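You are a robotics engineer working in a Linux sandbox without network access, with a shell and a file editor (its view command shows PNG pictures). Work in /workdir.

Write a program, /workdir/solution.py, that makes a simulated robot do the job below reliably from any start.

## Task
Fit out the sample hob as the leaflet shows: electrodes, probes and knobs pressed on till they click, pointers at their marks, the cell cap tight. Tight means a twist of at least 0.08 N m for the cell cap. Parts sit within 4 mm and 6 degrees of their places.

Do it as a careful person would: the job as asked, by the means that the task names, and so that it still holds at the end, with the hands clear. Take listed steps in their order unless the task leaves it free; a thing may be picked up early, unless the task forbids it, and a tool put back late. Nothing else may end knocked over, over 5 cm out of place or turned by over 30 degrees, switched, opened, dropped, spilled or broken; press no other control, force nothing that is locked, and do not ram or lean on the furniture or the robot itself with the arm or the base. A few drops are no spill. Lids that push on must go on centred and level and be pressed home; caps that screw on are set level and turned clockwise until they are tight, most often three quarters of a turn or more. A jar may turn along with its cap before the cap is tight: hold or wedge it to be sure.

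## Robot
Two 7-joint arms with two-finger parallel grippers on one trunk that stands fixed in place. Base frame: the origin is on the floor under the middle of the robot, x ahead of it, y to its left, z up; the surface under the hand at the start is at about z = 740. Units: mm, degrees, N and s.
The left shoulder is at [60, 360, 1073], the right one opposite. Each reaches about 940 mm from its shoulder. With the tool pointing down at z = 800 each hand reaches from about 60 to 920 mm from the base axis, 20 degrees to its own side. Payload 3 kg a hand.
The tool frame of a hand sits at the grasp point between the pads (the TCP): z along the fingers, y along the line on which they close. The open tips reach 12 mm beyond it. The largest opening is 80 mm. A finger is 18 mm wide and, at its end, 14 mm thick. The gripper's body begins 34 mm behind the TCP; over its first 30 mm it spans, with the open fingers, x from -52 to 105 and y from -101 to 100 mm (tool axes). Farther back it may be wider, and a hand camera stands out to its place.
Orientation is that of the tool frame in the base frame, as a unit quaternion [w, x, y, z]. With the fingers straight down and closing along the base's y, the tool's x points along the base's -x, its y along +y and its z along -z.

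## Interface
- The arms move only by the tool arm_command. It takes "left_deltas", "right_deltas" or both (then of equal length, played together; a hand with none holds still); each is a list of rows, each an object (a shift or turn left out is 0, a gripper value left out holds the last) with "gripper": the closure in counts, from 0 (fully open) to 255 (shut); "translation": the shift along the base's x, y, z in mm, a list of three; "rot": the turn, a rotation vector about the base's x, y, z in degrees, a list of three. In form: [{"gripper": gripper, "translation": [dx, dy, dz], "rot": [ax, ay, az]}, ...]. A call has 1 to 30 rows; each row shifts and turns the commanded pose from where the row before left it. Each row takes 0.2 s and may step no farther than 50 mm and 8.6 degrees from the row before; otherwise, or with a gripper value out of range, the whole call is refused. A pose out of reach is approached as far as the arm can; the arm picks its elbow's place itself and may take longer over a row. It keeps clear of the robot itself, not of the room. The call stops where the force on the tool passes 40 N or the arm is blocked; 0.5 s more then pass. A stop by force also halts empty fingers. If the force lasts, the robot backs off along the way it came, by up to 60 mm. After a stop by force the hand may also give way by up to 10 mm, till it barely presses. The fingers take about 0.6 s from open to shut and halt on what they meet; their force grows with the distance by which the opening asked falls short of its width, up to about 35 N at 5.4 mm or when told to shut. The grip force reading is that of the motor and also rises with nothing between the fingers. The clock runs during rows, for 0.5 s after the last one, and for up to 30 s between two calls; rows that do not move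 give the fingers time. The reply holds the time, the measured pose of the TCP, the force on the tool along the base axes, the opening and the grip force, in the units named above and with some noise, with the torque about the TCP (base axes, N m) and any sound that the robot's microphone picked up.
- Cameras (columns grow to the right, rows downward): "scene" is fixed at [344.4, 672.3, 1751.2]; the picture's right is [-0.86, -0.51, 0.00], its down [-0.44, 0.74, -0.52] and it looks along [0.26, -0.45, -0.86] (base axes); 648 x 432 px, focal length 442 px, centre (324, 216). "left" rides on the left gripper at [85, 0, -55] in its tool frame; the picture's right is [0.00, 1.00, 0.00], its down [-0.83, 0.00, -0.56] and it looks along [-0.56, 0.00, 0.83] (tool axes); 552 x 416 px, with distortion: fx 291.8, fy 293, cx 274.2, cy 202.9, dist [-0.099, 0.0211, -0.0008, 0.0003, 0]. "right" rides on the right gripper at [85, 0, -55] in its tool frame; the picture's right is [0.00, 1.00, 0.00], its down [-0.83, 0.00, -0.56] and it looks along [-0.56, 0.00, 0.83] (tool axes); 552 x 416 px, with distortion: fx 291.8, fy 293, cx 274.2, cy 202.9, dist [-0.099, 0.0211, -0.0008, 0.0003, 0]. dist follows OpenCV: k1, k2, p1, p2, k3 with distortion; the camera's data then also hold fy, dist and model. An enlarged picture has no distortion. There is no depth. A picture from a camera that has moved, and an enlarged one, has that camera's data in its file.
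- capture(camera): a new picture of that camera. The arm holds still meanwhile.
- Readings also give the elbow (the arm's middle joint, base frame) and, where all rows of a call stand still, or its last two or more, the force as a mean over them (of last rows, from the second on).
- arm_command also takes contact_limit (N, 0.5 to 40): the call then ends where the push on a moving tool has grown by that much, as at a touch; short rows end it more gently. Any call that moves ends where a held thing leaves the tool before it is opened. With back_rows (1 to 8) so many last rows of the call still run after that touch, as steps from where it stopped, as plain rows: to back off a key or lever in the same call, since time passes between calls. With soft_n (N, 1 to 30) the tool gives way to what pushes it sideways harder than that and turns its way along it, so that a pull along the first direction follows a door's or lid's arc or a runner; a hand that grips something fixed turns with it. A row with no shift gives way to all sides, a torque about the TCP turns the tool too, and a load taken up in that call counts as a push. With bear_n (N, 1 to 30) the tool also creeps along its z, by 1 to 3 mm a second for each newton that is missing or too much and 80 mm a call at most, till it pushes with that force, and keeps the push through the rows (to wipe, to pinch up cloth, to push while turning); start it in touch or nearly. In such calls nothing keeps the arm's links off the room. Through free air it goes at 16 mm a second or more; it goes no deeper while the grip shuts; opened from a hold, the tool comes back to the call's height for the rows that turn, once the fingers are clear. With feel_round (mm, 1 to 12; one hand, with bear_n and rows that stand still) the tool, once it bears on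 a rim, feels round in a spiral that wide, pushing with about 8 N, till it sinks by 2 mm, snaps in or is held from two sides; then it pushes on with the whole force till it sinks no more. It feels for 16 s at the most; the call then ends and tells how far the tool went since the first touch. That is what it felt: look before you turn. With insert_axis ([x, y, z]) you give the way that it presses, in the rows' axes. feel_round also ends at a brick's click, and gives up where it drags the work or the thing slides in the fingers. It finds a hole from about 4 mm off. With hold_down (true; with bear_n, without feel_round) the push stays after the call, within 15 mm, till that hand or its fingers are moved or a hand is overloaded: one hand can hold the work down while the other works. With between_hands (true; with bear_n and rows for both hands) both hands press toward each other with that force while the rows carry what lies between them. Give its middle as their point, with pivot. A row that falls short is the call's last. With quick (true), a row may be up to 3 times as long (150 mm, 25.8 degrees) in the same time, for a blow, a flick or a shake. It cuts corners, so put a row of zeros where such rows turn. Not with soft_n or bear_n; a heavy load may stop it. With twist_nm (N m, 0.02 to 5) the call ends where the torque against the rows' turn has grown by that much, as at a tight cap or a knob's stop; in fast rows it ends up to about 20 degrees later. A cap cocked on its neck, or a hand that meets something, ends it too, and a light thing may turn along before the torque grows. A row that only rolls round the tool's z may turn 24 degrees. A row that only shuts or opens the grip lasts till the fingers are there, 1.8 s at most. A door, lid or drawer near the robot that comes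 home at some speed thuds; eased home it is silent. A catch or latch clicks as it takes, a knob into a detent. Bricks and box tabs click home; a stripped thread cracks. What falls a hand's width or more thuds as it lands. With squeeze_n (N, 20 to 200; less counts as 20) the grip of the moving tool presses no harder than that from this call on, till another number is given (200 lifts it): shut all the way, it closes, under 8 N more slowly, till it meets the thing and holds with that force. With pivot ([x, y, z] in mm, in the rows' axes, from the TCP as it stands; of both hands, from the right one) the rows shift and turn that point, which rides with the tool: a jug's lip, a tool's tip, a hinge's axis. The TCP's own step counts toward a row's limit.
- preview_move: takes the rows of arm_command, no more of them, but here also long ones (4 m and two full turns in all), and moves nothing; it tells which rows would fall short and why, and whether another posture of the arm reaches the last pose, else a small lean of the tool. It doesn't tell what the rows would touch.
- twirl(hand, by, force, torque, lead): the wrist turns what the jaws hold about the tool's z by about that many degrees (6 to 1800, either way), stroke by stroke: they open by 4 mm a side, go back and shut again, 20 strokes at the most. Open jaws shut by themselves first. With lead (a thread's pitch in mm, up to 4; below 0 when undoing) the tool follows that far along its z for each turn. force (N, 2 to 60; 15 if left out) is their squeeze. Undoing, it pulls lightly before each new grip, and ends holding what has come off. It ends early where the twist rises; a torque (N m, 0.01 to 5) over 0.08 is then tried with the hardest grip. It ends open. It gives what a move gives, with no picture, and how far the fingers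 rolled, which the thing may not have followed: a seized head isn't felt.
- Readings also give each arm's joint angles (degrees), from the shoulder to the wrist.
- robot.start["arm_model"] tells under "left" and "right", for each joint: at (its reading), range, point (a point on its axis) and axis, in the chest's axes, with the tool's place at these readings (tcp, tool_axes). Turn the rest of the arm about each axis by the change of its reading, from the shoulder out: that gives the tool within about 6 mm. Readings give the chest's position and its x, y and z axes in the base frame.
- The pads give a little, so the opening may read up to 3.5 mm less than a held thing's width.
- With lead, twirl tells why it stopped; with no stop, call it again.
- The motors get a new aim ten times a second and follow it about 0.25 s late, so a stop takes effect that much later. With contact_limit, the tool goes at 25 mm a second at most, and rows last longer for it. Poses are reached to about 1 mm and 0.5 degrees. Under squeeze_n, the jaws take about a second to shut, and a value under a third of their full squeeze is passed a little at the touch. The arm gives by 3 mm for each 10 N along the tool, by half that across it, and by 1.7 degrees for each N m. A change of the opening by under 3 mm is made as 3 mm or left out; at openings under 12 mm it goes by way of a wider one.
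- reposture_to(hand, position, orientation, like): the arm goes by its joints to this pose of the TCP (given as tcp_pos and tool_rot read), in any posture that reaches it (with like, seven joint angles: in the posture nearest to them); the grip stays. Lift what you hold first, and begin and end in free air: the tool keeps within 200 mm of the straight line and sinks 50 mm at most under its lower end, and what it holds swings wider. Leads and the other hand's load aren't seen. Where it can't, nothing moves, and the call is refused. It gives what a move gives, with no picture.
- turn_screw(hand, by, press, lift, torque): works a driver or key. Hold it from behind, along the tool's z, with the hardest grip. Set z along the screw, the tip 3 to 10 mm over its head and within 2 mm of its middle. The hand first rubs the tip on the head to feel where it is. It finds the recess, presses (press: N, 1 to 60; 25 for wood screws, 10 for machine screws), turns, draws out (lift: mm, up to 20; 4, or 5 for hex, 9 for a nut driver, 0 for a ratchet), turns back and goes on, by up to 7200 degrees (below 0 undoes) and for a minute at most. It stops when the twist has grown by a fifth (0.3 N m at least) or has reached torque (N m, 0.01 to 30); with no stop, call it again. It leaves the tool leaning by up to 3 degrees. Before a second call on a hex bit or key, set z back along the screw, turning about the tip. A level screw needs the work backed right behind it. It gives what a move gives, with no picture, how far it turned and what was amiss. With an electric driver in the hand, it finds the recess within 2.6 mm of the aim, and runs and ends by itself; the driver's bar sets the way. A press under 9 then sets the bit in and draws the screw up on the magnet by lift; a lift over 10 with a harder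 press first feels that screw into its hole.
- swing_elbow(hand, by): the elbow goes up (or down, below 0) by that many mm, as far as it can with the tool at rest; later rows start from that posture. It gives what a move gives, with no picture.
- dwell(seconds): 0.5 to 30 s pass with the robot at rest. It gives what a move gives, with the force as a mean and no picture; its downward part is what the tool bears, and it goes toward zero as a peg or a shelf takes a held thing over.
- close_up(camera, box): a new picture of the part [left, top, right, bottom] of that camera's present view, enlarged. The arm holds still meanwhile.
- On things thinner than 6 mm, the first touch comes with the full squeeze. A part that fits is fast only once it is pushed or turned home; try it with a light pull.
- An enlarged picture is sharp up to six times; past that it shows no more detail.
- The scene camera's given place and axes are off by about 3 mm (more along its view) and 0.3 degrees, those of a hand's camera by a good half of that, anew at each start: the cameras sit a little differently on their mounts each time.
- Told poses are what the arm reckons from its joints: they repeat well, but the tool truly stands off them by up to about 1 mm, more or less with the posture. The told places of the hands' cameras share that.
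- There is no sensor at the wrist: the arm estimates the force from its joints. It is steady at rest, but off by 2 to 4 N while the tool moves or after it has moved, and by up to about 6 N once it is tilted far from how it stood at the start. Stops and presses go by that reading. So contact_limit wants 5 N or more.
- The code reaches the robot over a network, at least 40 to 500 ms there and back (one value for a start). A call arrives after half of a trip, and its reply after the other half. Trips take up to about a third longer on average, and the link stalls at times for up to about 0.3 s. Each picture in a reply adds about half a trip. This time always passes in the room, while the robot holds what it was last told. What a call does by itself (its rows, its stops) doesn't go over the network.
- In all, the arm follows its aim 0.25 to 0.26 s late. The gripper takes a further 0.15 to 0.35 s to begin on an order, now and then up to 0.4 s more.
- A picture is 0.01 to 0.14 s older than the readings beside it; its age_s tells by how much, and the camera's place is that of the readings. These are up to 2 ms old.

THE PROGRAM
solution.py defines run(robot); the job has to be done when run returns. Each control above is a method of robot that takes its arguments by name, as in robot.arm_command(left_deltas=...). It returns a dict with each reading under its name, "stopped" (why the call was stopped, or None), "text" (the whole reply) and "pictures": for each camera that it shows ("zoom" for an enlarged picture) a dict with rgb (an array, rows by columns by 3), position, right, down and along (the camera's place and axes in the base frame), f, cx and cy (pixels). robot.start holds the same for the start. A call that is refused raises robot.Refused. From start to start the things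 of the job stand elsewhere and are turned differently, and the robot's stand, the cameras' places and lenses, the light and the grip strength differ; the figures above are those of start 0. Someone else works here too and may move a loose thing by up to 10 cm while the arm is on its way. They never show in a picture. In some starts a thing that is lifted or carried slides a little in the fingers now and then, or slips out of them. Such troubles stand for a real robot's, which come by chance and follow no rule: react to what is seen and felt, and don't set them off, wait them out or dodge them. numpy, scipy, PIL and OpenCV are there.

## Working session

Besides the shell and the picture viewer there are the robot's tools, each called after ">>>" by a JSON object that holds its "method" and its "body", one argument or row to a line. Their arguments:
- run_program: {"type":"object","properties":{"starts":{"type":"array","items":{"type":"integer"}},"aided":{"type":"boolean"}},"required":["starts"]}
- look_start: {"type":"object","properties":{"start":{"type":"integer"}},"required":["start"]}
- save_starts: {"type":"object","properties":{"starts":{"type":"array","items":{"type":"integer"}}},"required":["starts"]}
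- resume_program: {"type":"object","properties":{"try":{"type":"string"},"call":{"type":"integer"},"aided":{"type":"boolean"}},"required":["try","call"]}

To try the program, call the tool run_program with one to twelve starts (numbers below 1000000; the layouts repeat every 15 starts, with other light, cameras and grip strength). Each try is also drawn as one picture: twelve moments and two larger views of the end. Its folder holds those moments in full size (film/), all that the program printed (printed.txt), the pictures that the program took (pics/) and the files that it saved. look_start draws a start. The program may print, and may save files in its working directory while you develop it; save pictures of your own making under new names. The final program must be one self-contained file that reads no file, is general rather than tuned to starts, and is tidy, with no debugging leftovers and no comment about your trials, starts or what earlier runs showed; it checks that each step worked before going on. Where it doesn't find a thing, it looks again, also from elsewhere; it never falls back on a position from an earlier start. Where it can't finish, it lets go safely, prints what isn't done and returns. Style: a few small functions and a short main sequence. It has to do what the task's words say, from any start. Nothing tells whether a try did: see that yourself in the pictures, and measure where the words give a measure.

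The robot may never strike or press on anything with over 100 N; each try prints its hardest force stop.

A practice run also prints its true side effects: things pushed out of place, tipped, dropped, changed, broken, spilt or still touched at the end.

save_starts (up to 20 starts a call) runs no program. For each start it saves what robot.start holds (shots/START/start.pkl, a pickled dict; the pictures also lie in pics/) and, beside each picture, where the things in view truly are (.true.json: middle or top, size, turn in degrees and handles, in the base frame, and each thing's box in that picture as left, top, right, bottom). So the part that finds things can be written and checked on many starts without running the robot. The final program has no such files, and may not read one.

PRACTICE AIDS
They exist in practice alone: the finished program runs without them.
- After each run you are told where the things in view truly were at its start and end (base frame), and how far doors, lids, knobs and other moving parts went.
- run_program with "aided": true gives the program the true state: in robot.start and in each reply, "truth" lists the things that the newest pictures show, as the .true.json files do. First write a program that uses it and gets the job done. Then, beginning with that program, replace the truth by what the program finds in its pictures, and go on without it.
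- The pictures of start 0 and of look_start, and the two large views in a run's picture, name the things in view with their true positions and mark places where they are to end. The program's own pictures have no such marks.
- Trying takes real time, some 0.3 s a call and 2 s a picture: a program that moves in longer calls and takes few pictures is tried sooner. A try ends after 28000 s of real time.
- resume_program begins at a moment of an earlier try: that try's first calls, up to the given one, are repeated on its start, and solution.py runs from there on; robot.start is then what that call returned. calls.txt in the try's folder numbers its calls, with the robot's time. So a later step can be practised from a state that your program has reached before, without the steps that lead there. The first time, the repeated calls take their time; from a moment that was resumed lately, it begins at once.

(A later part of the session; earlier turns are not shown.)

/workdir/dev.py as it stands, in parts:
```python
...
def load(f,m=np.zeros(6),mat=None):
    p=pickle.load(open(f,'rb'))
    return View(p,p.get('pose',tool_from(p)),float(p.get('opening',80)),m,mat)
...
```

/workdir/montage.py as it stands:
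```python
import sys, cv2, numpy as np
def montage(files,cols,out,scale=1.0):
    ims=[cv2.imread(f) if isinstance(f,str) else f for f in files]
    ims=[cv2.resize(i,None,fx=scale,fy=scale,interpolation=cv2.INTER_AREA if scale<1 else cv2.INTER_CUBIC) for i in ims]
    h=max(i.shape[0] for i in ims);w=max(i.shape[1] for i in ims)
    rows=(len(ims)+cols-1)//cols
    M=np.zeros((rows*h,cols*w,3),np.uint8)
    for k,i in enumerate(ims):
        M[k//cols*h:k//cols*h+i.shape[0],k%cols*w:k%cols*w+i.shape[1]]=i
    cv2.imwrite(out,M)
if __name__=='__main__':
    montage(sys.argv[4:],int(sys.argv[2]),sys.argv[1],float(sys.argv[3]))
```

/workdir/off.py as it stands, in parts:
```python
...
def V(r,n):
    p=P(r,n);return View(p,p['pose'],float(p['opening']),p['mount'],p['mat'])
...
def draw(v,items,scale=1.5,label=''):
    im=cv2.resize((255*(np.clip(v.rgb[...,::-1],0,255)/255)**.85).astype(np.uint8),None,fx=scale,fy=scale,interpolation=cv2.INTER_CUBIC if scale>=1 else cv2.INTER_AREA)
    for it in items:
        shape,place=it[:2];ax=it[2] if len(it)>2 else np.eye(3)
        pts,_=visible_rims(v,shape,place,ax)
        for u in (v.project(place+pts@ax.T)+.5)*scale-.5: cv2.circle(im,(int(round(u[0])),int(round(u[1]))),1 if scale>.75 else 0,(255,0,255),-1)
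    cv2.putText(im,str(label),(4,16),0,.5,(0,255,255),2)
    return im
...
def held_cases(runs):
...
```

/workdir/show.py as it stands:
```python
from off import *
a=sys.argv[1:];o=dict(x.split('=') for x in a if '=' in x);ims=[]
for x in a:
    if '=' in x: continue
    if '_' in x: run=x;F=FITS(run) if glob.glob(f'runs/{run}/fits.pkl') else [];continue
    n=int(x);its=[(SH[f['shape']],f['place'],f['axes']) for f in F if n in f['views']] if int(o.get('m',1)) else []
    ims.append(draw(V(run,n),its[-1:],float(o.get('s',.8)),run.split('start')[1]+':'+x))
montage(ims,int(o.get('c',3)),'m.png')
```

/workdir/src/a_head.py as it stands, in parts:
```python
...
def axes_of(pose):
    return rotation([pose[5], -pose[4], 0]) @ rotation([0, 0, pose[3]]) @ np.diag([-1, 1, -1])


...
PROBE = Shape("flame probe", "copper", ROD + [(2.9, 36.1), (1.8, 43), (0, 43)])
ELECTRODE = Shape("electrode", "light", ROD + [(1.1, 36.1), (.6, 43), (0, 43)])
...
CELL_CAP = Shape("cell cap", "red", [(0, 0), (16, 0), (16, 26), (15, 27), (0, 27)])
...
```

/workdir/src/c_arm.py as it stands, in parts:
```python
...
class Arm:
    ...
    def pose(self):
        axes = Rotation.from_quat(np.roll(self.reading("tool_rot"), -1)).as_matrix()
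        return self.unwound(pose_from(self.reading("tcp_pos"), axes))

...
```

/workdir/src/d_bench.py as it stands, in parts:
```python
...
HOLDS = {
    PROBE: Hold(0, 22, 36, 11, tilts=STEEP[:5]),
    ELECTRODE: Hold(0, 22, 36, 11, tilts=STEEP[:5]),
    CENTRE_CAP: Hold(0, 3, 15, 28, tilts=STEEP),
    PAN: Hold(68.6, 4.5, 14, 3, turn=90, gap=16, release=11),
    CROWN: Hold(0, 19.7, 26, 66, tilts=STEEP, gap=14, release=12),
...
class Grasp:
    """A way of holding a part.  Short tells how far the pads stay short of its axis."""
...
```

View /workdir/m.png

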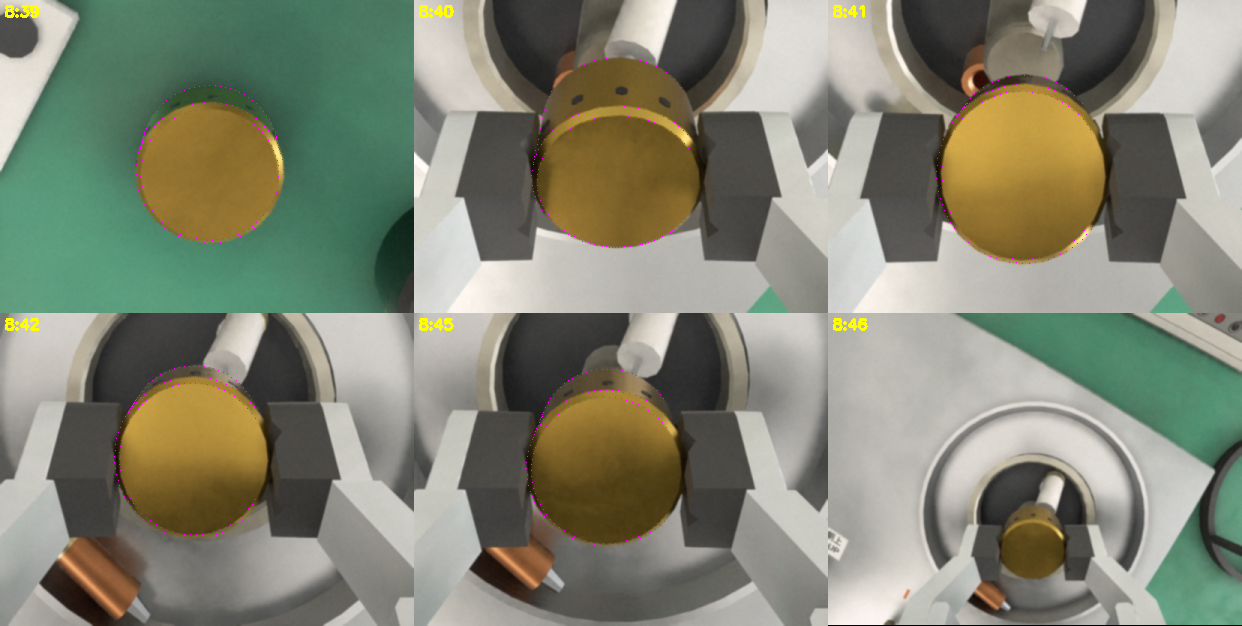

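```bash
cd /workdir && cat > t4.py <<'E'
from off import *
runs=[f'016_start{i}' for i in (0,1,2,3,4,5,6,7,8,9,12,13)]
ims=[]
for r,n,sh,side,p,place,axes,d,w,q in held_cases(runs):
    if sh in (PROBE,ELECTRODE) and side=='left' and r[9:] in ('0','3','5','6','12','13'):
        ims.append(draw(V(r,n),[(sh,place,axes)],.55,f'{r[9:]}:{n} q{q:.2f}'))
montage(ims,4,'m.png')
E
python t4.py; grep -h "HELD knob seal" runs/014_start*/log.txt runs/016_start*/log.txt | cut -c1-150 | awk '{$1="";$2="";print}' | sed 's/HELD knob seal//; s/guess.*open/open/' | head -60
```

```text
  p68  (left hand) [-4.6 -1.2 -3.7] [-4.3 4.6 0. ] 0.64
  p71  (right hand) [ 6.9 6. -7.2] [ 3.3 -7.6 0. ] 0.52
  p92  (right hand) [-1.4 1.3 -0.3] [-1.2 5.4 0. ] 0.81 open 43.1 11.3
  p93  (right hand) [-0.2 0.1 -0.2] [-0.2 -1.5 -0. ] 0.7 open 43.4 11.8
  p92  (left hand) [ 0.1 -0.2 -0.9] [-0.2 -0.4 -0. ] 0.78 open 42.4 6.5
  p93  (left hand) [-0.9 0.1 -0.1] [-0.2 -0.3 -0. ] 0.79 open 42.4 6.1
  p96  (right hand) [-1.1 -1.2 -0.2] [-0.2 4.5 0. ] 0.8 open 42.7 12.2
  p97  (right hand) [ 2. 0.1 -1.9] [ 0.3 -1.2 -0. ] 0.63 open 42.9 12.5
  p95  (left hand) [-0. 0. -4.1] [-0.1 0.5 -0. ] 0.77 open 43.2 7.5
  p96  (left hand) [ 1.7 -0.3 -2. ] [ 0.1 -1. 0. ] 0.69 open 43.2 7.8
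  p99  (right hand) [-5. 0.3 0.3] [ -6.9 -15.1 -1.2] 0.28 open 43.2 7.4
  p100  (right hand) [-0.6 -1. -0.1] [ 0.3 -0. 0. ] 0.58 open 43.2 7.6
  p94  (left hand) [ 0.9 -0. 7.9] [-0. -0.1 -0. ] 0.73 open 41.0 0.0
  p95  (left hand) [-1. -1.2 -1.2] [0. 0.1 0. ] 0.73 open 41.0 0.0
  p98  (right hand) [ 0.6 -0.6 -2.1] [ 1.5 13.4 -0.1] 0.86 open 41.2 1.5
  p94  (left hand) [-0. 0. -2.1] [-1.3 -0.7 -0. ] 0.74 open 43.0 7.8
  p95  (left hand) [ 0.2 -0.1 0.2] [-0.2 0.1 -0. ] 0.72 open 42.7 10.9
  p91  (left hand) [ 0.3 -0.5 -0.9] [ 0.3 -0.5 0. ] 0.72 open 42.5 5.0
  p92  (left hand) [-0.2 0.1 -0.2] [-0.3 0. -0. ] 0.76 open 42.5 4.4
  p95  (right hand) [ 1. -0.2 -1. ] [0.4 0. 0. ] 0.77 open 42.8 6.1
  p96  (right hand) [-0.8 -0.2 0.1] [0.2 0. 0. ] 0.64 open 42.8 6.0
  p85  (left hand) [ 0.1 -0.1 -1. ] [ 0.1 -0.3 0. ] 0.73 open 43.5 7.4
  p86  (left hand) [-0.1 0.1 -0.1] [-0.3 -0.1 -0. ] 0.76 open 43.5 8.1
  p89  (right hand) [-9.8 0.2 0.9] [ -7.8 -17.3 -1.6] 0.19 open 41.0 0.0
  p90  (right hand) [-10.1 0.6 -7.8] [ -3.2 -28.5 -0.7] 0.2 open 40.8 0.0
  p99  (left hand) [ 1.1 -0.8 8.3] [-0. -0.2 0. ] 0.72 open 41.0 0.2
  p100  (left hand) [-1.1 0.4 -2.2] [ 0.1 -0.2 -0. ] 0.72 open 41.0 0.0
  p103  (right hand) [-4.8 0.7 -5.2] [ 1.3 25. -0.3] 0.18 open 41.6 0.0
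  p104  (right hand) [-10.9 0.5 -8.9] [ -2. -31. -0.4] 0.22 open 41.6 0.1
  p78  (left hand) [ 0.8 -0.5 -1. ] [-0.7 -0.4 0. ] 0.75 open 43.0 8.3
  p79  (left hand) [-0. -0.1 0.1] [-0. -0.3 0. ] 0.81 open 43.0 8.4
  p82  (right hand) [ 0.3 -0.8 -1. ] [ 0.5 0.7 -0. ] 0.74 open 42.3 5.5
  p83  (right hand) [-0.8 -0.1 0.1] [ 0.2 0.1 -0. ] 0.69 open 42.0 4.4
  p87  (left hand) [-1.5 0.1 -1.9] [-0.5 13.5 0.1] 0.83 open 43.4 10.9
  p88  (left hand) [-0.9 0. -0. ] [ 0.2 -3. -0. ] 0.9 open 43.4 11.7
  p89  (left hand) [-1.8 0.1 -1.1] [ -3.4 -32.6 -0.1] 0.37 open 42.8 8.6
  p90  (left hand) [-6. -0.2 1.1] [ 0.3 23.3 -0.1] 0.12 open 40.9 0.0
  p91  (left hand) [-1. 0. -3.7] [ -0.3 -19.5 0. ] 0.12 open 40.9 0.1
  p94  (right hand) [-0.6 1.5 -3.2] [-0.1 9.2 0. ] 0.82 open 43.4 12.0
  p95  (right hand) [ 2.6 0. -2.1] [ 0.1 -5.7 -0. ] 0.81 open 43.4 11.8
  p96  (right hand) [ 1.5 -0.1 -1.1] [-0.4 22.1 0.1] 0.87 open 43.4 11.4
  p97  (right hand) [0. 2.4 0.1] [-0.1 6.8 0. ] 0.71 open 43.1 10.6
  p98  (right hand) [-3.7 -2.1 -4.6] [-2.5 -2.4 1.6] 0.32 open 40.9 1.0
  p99  (right hand) [-3.8 0. -7.4] [-1.9 -3.9 1.1] 0.39 open 40.9 0.7
```

View /workdir/m.png

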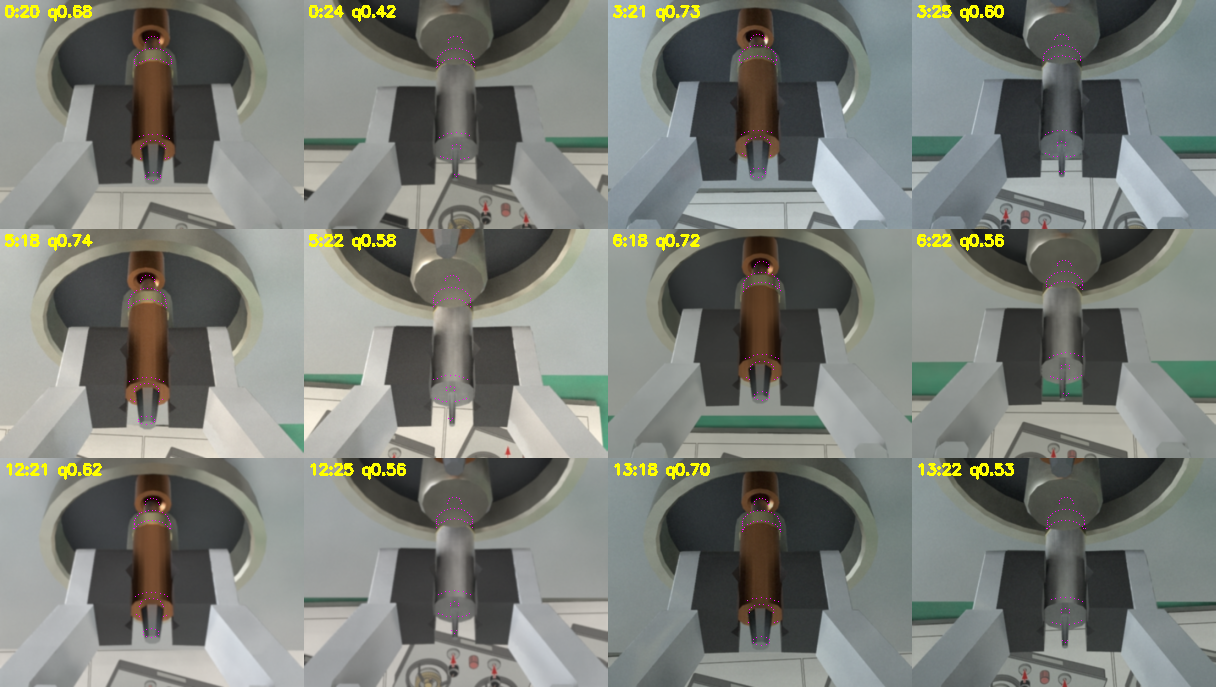

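```bash
cd /workdir && grep -H "HELD knob seal" runs/014_start*/log.txt | cut -c1-120; grep -A8 "PLAN knob seal" runs/014_start*/log.txt | grep -E "DOWN|SEAT" | cut -c1-170; grep -c . runs/014_start12/moves.txt; python show.py 014_start12 68 71 016_start9 94 016_start0 85 86 016_start13 98 c=3 s=.7 m=0; for s in 0 2 13; do grep -E "SETBACK knob seal" runs/016_start$s/log.txt | while read a b c; do n=${b#c}; grep -E "^($((n-2))|$((n-1))|$n) " runs/016_start$s/moves.txt | cut -c1-110; echo; done; done
```

```text
runs/014_start3/log.txt:418s c270 p68 HELD knob seal (left hand) [-4.6 -1.2 -3.7] [-4.3  4.6  0. ] 0.64
runs/014_start3/log.txt:437s c284 p71 HELD knob seal (right hand) [ 6.9  6.  -7.2] [ 3.3 -7.6  0. ] 0.52
runs/014_start13/log.txt-490s c272 p80 DOWN knob (left hand) 10.8 35.2
runs/014_start13/log.txt-497s c277 p81 SEAT knob (left hand) [ 0.1  0.  -0.6] [0.2 0.2 0. ] 0.89
runs/014_start3/log.txt-420s c271 p68 DOWN knob seal (left hand) 19.6 38.8
runs/014_start3/log.txt-423s c275 p69 SEAT knob seal (left hand) [-4.9  0.3 -4.9] [-0.7  4.5  0. ] 0.12
runs/014_start3/log.txt-439s c285 p71 DOWN knob seal (right hand) 20.2 40.8
runs/014_start3/log.txt-442s c289 p72 SEAT knob seal (right hand) [-0.1 -1.1  0.4] [ 0.  -0.3  0. ] 0.54
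runs/014_start3/log.txt-455s c298 p74 DOWN knob (right hand) 0.8 35.4
runs/014_start3/log.txt-461s c303 p75 SEAT knob (right hand) [0.2 0.3 0.6] [-0. -0.  0.] 0.83
326 648 arm_com left 2 6 [577.7 565.3 753.5] [0.3 0.5 1.3] 58.0 0.0 [ -34   36   11  122  -16   24 -146] 
327 650 arm_com left 1  [577.6 565.5 753.7] [0.5 0.3 0.9] 41.6 13.4 [ -34   36   10  122  -16   24 -146] 
328 651 arm_com left 2  [577.2 565.8 765.5] [ 0.3 -0.9 -1.2] 40.7 0.0 [ -34   34   11  123  -15   25 -146] STO

337 663 arm_com right 2  [ 590.6 -391.8  767.3] [-1.3 -0.2  0.4] 57.5 0.0 [ -17   31   12  128  -16   22 -157]
338 664 arm_com right 2 6 [ 590.2 -391.9  753.1] [-1.9  0.  -0.1] 57.5 0.2 [ -17   33   11  128  -17   20 -157
339 666 arm_com right 1  [ 590.2 -391.9  753.1] [-2.1 -0.3 -0.2] 42.2 6.3 [ -17   33   11  128  -17   20 -157]

365 726 arm_com right 1  [ 598.5 -371.8  753. ] [-1.4 -0.5 -0.9] 42.2 6.0 [ 18  35 -17 126  25  23 -64] 
366 727 arm_com right 2  [ 598.4 -372.2  773.2] [-1.4 -0.4 -0.8] 42.2 5.8 [ 20  32 -18 127  24  24 -63] 
367 731 arm_com right 15  [687.4  27.3 819.9] [-2.4  3.5  0.2] 41.0 1.0 [ 42  53 -15  77  15  52 -22] STOP

374 654 arm_com right 15  [684.6  24.4 820.3] [0.9 1.3 0.2] 41.2 1.5 [ 26  51   7  79  -7  50 -10] 
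376 656 arm_com right 2  [683.5  22.3 814. ] [ 1.4 -1.  -0.2] 41.0 0.0 [ 22  47  10  91  -5  31 -13] STOP
grep: runs/014_start12/moves.txt: No such file or directory
Traceback (most recent call last):
  File "/workdir/show.py", line 7, in <module>
    ims.append(draw(V(run,n),its[-1:],float(o.get('s',.8)),run.split('start')[1]+':'+x))
                    ~^^^^^^^
  File "/workdir/off.py", line 9, in V
    p=P(r,n);return View(p,p['pose'],float(p['opening']),p['mount'],p['mat'])
  File "/workdir/off.py", line 7, in P
    def P(r,n): return pickle.load(open(f'runs/{r}/v{n}.pkl','rb'))
                                   ~~~~^^^^^^^^^^^^^^^^^^^^^^^^^^^
FileNotFoundError: [Errno 2] No such file or directory: 'runs/014_start12/v68.pkl'
```

View /workdir/m.png

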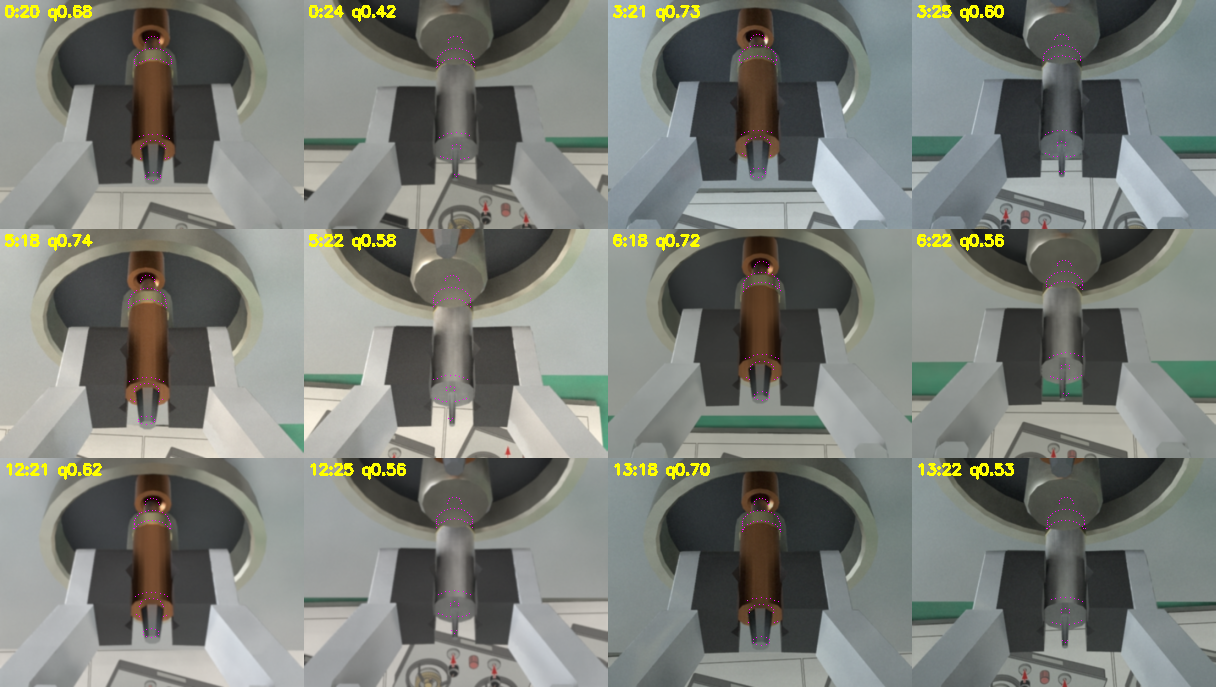

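```bash
cd /workdir && python show.py 014_start3 68 71 016_start9 94 016_start0 85 86 016_start13 98 c=3 s=.7 m=0
```

```text
(no output)
```

View /workdir/m.png

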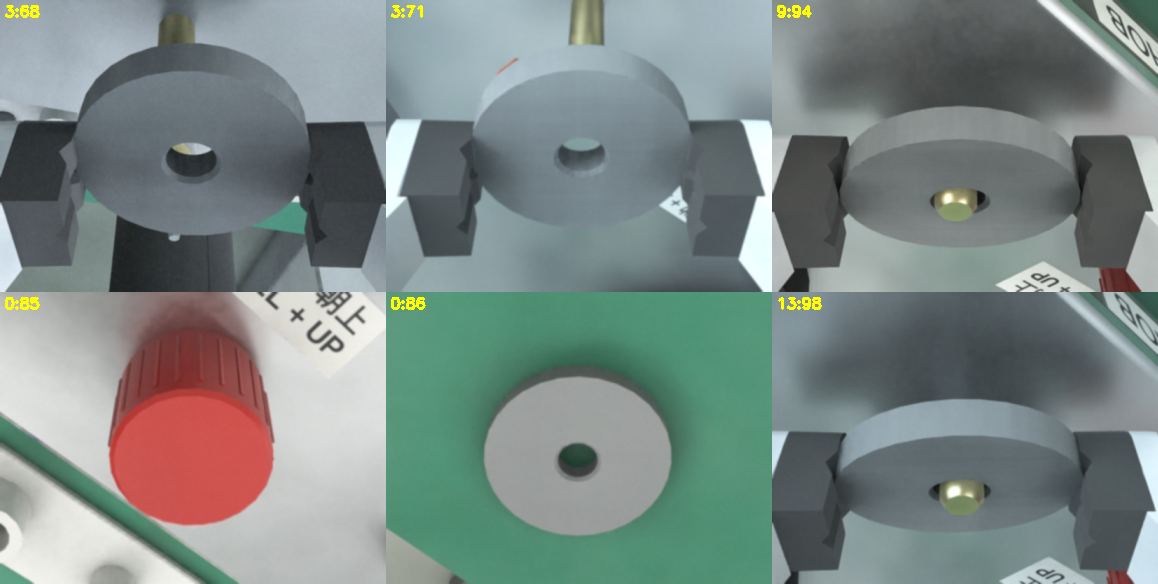

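```bash
cd /workdir && cat > t4.py <<'E'
from off import *
import re
for s in (0,1,2,3,4,5,6,7,8,9,12,13):
    L=open(f'runs/016_start{s}/log.txt').read()
    for m in re.finditer(r'c(\d+) p\d+ PLAN cell cap \(left hand\) \[(.*?)\] 0 (\S+) (\d+) (\d+) (\d+) (\S+)',L):
        c=int(m[1]);place=np.array(m[2].split(),float)
        g=Grasp(HOLDS[CELL_CAP],int(m[4]),int(m[5]),int(m[6]));pose=g.pose(place,float(m[7]))
        al=axes_of(pose)[:,2];way=pose[:3]-207*al-[60,360,1073];u=way-al*(way@al);u/=np.linalg.norm(u)
        W=pose[:3]-207*al-88*u
        lean=re.findall(r'c(%d|%d|%d) p\d+   ! the left forearm.*?(\d+) N'%(c+1,c+2,c+3),L)
        mv=[l for l in open(f'runs/016_start{s}/moves.txt') if l.startswith(f'{c+2} ')][0]
        print(s,place[:2],m[3],m[4],m[5],m[6],m[7],'W',W,lean,mv[mv.rfind('['):].strip())
for t in json.load(open('shots/13/pics/000_scene.true.json'))['things']:
    if t['centre'][1]>100 and t['centre'][0]<700: print(t['name'],t['centre'])
print({k:v for k,v in pickle.load(open('shots/0/start.pkl','rb'))['arm_model']['left'].items()})
E
python t4.py | cut -c1-900
```

```text
0 [945.4 420.9] 40.64 40 180 0 15 W [745.7 398.6 869.8] [] [  -7   87    6   36  -30   20 -148]
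1 [938.4 416.3] 33.32 40 180 0 15 W [738.7 394.8 870. ] [] [  -5   82    1   44  -27   16 -146]
2 [937.3 416.9] 31.72 40 180 0 15 W [737.6 395.3 869.9] [('322', '8'), ('323', '5')] [  -3   82   -3   46  -20   14 -149]
3 [942.8 417.3] 36.62 40 180 0 15 W [743.1 395.6 869.9] [] [  -4   84   -1   41  -21   17 -150]
4 [948.  415.9] 44.19 45 180 0 15 W [740.  397.1 853.7] [('301', '28')] [  -4   84   -2   39  -28   13 -143] STOP
4 [948.  415.9] 44.11 45 180 0 15 W [740.  397.1 853.7] [('308', '35')] [  -4   84   -2   41  -31   12 -141] STOP
5 [938.7 423.8] 31.34 40 180 0 15 W [739.  401.  869.7] [('352', '7'), ('353', '10')] [   2   82  -12   46   -2   14 -160]
7 [935.2 399.9] 27.91 40 180 0 15 W [735.6 381.2 870.6] [] [  -6   80    5   46  -37   16 -139]
9 [938.  415.7] 32.6 40 180 0 15 W [738.3 394.3 870. ] [] [  -7   82    5   44  -34   16 -143]
12 [937.9 417.5] 32.57 40 180 0 15 W [738.2 395.8 869.9] [] [  -7   82    4   44  -33   16 -143]
13 [946.  419.9] 41.49 40 180 0 15 W [746.3 397.8 869.8] [] [  -5   87    2   35  -24   20 -151]
drip pan [645.0, 430.0, 747.0]
flame ring [695.0, 577.0, 746.0]
centre cap [604.0, 261.0, 748.0]
knob seal [582.0, 565.0, 743.0]
burner electrode [588.0, 195.0, 767.0]
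flame probe [588.0, 150.0, 767.0]
pointer knob [612.0, 310.0, 751.0]
{'at': [3.62, -26.43, 2.94, 151.13, 1.59, 55.24, 5.32], 'range': [[-164.0, 164.0], [-99.0, 99.0], [-164.0, 164.0], [6.0, 174.0], [-164.0, 164.0], [-33.0, 179.0], [-209.0, 119.0]], 'point': [[60.0, 360.0, 0.0], [60.0, 360.0, 0.0], [-80.4, 368.9, 283.0], [-7.0, 360.0, 319.6], [353.8, 323.9, 168.7], [353.8, 323.9, 168.7], [441.5, 315.7, 61.8]], 'axis': [[0.0, 0.0, -1.0], [0.0632, 0.998, 0.0], [0.4442, -0.0281, -0.8955], [0.109, 0.9938, 0.0229], [-0.8184, 0.0767, 0.5695], [0.0933, 0.9956, 0.0], [-0.0007, 0.0, 1.0]], 'slides': [False, False, False, False, False, False, False], 'tcp': [441.5, 315.7, -38.2], 'tool_axes': [[-1.0, 0.0005, -0.0007], [0.0005, 1.0, 0.0], [0.0007, 0.0, -1.0]]}
```

```bash
cd /workdir && grep -h -B1 -A2 "TWIRL" runs/016_start{0,7}/log.txt | cut -c1-330; grep -h "SEAT cell cap" runs/016_start*/log.txt | cut -d' ' -f5- | cut -c1-100 | awk 'NR%2==0' | head -12; grep -h -E "PRESS|DOWN (flame probe|electrode|knob \()" runs/016_start{1,7}/log.txt | cut -d' ' -f4- | cut -c1-120
```

```text
636s c319 p84   ! stopped: the twist at the wrist rose to the torque asked for
636s c319 p84 TWIRL [ 685.1   99.7  825.6 -137.5   -0.5   -0.3] the twist at the wrist rose to the torque asked for
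640s c322 p85 SEAT cell cap (left hand) [1.7 2.3 0. ] 0.66 [ 1.6  2.4 -0.7] 0.72 0.62
645s c324 p86 LOC knob seal (left hand) [-0.9 -0.6  0. ] 0.84
--
548s c286 p75   ! stopped: the twist at the wrist rose to the torque asked for
548s c286 p75 TWIRL [ 684.5   99.8  827.3 -134.2   -0.6    0.2] the twist at the wrist rose to the torque asked for
551s c289 p76 SEAT cell cap (left hand) [1.9 2.  0. ] 0.69 [ 1.8  1.8 -0.5] 0.34 0.73
555s c291 p77 LOC knob seal (left hand) [-0.9  1.   0. ] 0.85
cell cap (left hand) [1.7 2.3 0. ] 0.66 [ 1.6  2.4 -0.7] 0.72 0.62
cell cap (left hand) [1.5 2.3 0. ] 0.71 [ 1.5  2.1 -0.5] 0.32 0.73
cell cap (left hand) [1.3 2.1 0. ] 0.71 [ 1.1  2.  -0.5] 0.27 0.74
cell cap (left hand) [1.3 2.4 0. ] 0.68 [ 1.2  2.3 -0.5] 0.21 0.67
cell cap (left hand) [1.2 2.4 0. ] 0.72 [ 1.2  2.3 -0.5] 0.43 0.77
cell cap (left hand) [1.7 2.1 0. ] 0.7 [ 1.7  2.  -0.5] 0.36 0.71
cell cap (left hand) [1.6 2.3 0. ] 0.71 [ 1.6  2.2 -0.5] 0.33 0.73
cell cap (left hand) [1.9 2.  0. ] 0.69 [ 1.8  1.8 -0.5] 0.34 0.73
cell cap (left hand) [1.2 1.9 0. ] 0.68 [ 1.3  2.3 -1.6] 2.29 0.51
DOWN flame probe (left hand) 5.38 entry 0 [ 0.1 -0.4  5.4  0.1  0.  -0.2] [1.9 0.8 0.2]
PRESS [789.8 221.6 833.5  -0.5   0.3   0.3] [-4.  -1.2 21.3] True
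DOWN electrode (left hand) 1.0 entry 0 [ 0.2 -0.3  1.  -0.3 -0.1  0.1] [-1.   2.1 -0.1]
PRESS [831.9 221.7 833.8  -0.5  -0.   -0.2] [-1.3  0.6  0.4] True
DOWN flame probe (right hand) 3.97 entry 0 [ 1.4  0.4  4.  -0.2  0.  -0.2] [1.7 1.5 2.2]
PRESS [790.1 -21.2 835.3 180.   10.8  -0.6] [-3.9 -2.6 22.8] True
DOWN electrode (right hand) 7.35 entry 0 [2.1 1.1 7.4 0.1 0.5 0.6] [1.  1.5 3.6]
DOWN electrode (right hand) 7.22 entry 1.27 [ 1.6  1.2  7.2  0.   0.  -0.1] [2.6 1.6 3.4]
DOWN electrode (right hand) 6.09 entry 2.32 [ 0.3  1.2  6.1 -0.2  0.2  0. ] [3.9 2.6 3.9]
DOWN electrode (right hand) 7.49 entry 0 [ 1.7 -0.2  7.5 -0.1  0.3 -0.1] [0.9 1.3 4.1]
DOWN electrode (right hand) 5.89 entry 0 [ 1.2  0.8  5.9 -0.1 -0.2  0. ] [4.5 2.7 3.2]
PRESS [819.3 -20.5 842.3 181.1  37.9  -5.2] [10.8  1.5 22.1] False
DOWN knob (right hand) 2.35 entry 0 [-0.1 -0.5  2.4 -0.1  0.2  0. ] [1.2 3.2 0.5]
PRESS [685.3  24.9 823.2 164.9   1.2  -0.4] [-2.1  0.9  0.9] True
DOWN knob (left hand) 2.49 entry 0 [ 0.1  0.4  2.5 -0.1  0.1  0. ] [-0.7  0.9  0.4]
PRESS [ 684.8  174.6  822.6 -150.1    1.4    0.9] [-2.1  1.1  1.9] True
DOWN flame probe (left hand) 4.86 entry 0 [ 0.9 -0.1  4.9  0.1  0.3  0.2] [-0.3 -0.7  1.3]
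PRESS [790.5 221.5 832.2   0.1   0.8   0.2] [-3.9  0.  19.2] True
DOWN electrode (left hand) 1.4 entry 0 [ 0.6 -0.2  1.4  0.2 -0.3  0.2] [-0.5 -0.5  2.3]
PRESS [831.7 221.3 832.8   0.1   0.1   0.3] [-2.3 -0.5  1.8] True
DOWN flame probe (right hand) 3.96 entry 0 [ 0.6 -0.1  4.  -0.   0.1  0.5] [-1.2  0.7  2.5]
PRESS [792.1 -21.5 836.1 179.9  10.    0.3] [-10.2  -3.7  22.4] True
DOWN electrode (right hand) 1.07 entry 0 [0.2 0.1 1.1 0.  0.1 0.2] [-1.2  0.4  6.1]
PRESS [832.8 -21.2 835.9 194.8  19.7   5.6] [-2.6  0.5  4. ] True
DOWN knob (right hand) 3.2 entry 0 [ 0.2 -0.3  3.2 -0.3 -0.  -0.1] [-1.7  1.   1.1]
PRESS [686.2  27.2 822.6  59.6   1.6   2.3] [-1.4 -0.8  0.9] True
DOWN knob (left hand) 2.01 entry 0 [ 0.1  0.   2.  -0.3 -0.1  0.4] [ 0.  -1.3  1.1]
PRESS [ 685.5  174.4  823.1 -195.3    0.6    0.3] [-0.2 -0.4  1.4] True
```

```bash
cd /workdir && cat > t4.py <<'E'
import re,glob,numpy as np,collections
D=collections.defaultdict(list)
for f in glob.glob('runs/016_start*/log.txt'):
    for m in re.finditer(r'SEAT (.*?) \((\w+) hand\) \[(.*?)\] (\S+) \[(.*?)\] (\S+) (\S+)',open(f).read()):
        p=np.array(m[5].split(),float);D[m[1]].append((np.hypot(*p[:2]),p[2],float(m[6]),float(m[7]),float(m[4])))
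np.set_printoptions(precision=2,suppress=True,linewidth=200)
for k,v in D.items():
    v=np.array(v);print(k,len(v),'xy',np.sort(v[:,0])[[len(v)//2,-3,-2,-1]],'z',np.sort(v[:,1])[[0,len(v)//2,-3,-2,-1]],'tilt',np.sort(v[:,2])[[len(v)//2,-3,-2,-1]],'q',np.sort(v[:,3])[[0,1,2,len(v)//2]])
E
python t4.py
```

```text
flame probe 24 xy [0.81 3.62 4.   4.5 ] z [-0.   0.3  0.7  0.8  0.9] tilt [1.95 3.2  3.25 3.58] q [0.24 0.48 0.57 0.64]
electrode 17 xy [0.81 2.75 3.9  9.5 ] z [-2.8  0.6  1.   1.8  8.5] tilt [ 0.72  2.52  2.74 15.16] q [0.27 0.39 0.45 0.54]
drip pan 23 xy [1.1  1.9  1.93 2.33] z [-0.2  0.1  0.2  0.3  0.3] tilt [0.16 0.3  0.32 0.89] q [0.34 0.36 0.6  0.66]
centre cap 20 xy [0.58 0.82 0.92 1.17] z [0.1 0.4 0.5 0.6 0.7] tilt [0.24 0.37 0.4  1.63] q [0.69 0.74 0.76 0.81]
crown 20 xy [0.61 1.22 1.32 1.58] z [0.1 0.4 0.5 0.5 1.2] tilt [0.15 0.24 0.29 1.79] q [0.67 0.72 0.75 0.85]
flame ring 19 xy [0.51 1.   1.2  1.22] z [0.  0.4 0.5 0.5 0.5] tilt [0.28 0.41 0.53 2.33] q [0.26 0.65 0.68 0.75]
pan support 18 xy [1.58 2.11 2.44 2.56] z [0.2 0.5 1.  1.6 1.7] tilt [1.32 4.7  5.51 6.27] q [0.53 0.56 0.57 0.64]
cell 10 xy [0.76 1.08 1.12 1.14] z [0.3 0.5 0.5 0.5 0.6] tilt [0.74 0.98 1.07 1.08] q [0.48 0.53 0.56 0.59]
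cell cap 18 xy [2.28 2.64 2.72 2.88] z [-1.6 -0.1  0.1  0.2  0.3] tilt [0.72 1.84 2.29 2.53] q [0.51 0.62 0.67 0.8 ]
knob seal 16 xy [0.76 1.75 3.16 3.67] z [-0.1  0.2  0.3  0.3  0.3] tilt [ 0.2   1.04  5.03 13.98] q [0.12 0.12 0.13 0.78]
knob 18 xy [0.36 0.54 0.58 0.58] z [-0.1  0.1  0.2  0.3  0.5] tilt [0.18 0.31 0.35 0.36] q [0.74 0.75 0.75 0.8 ]
```

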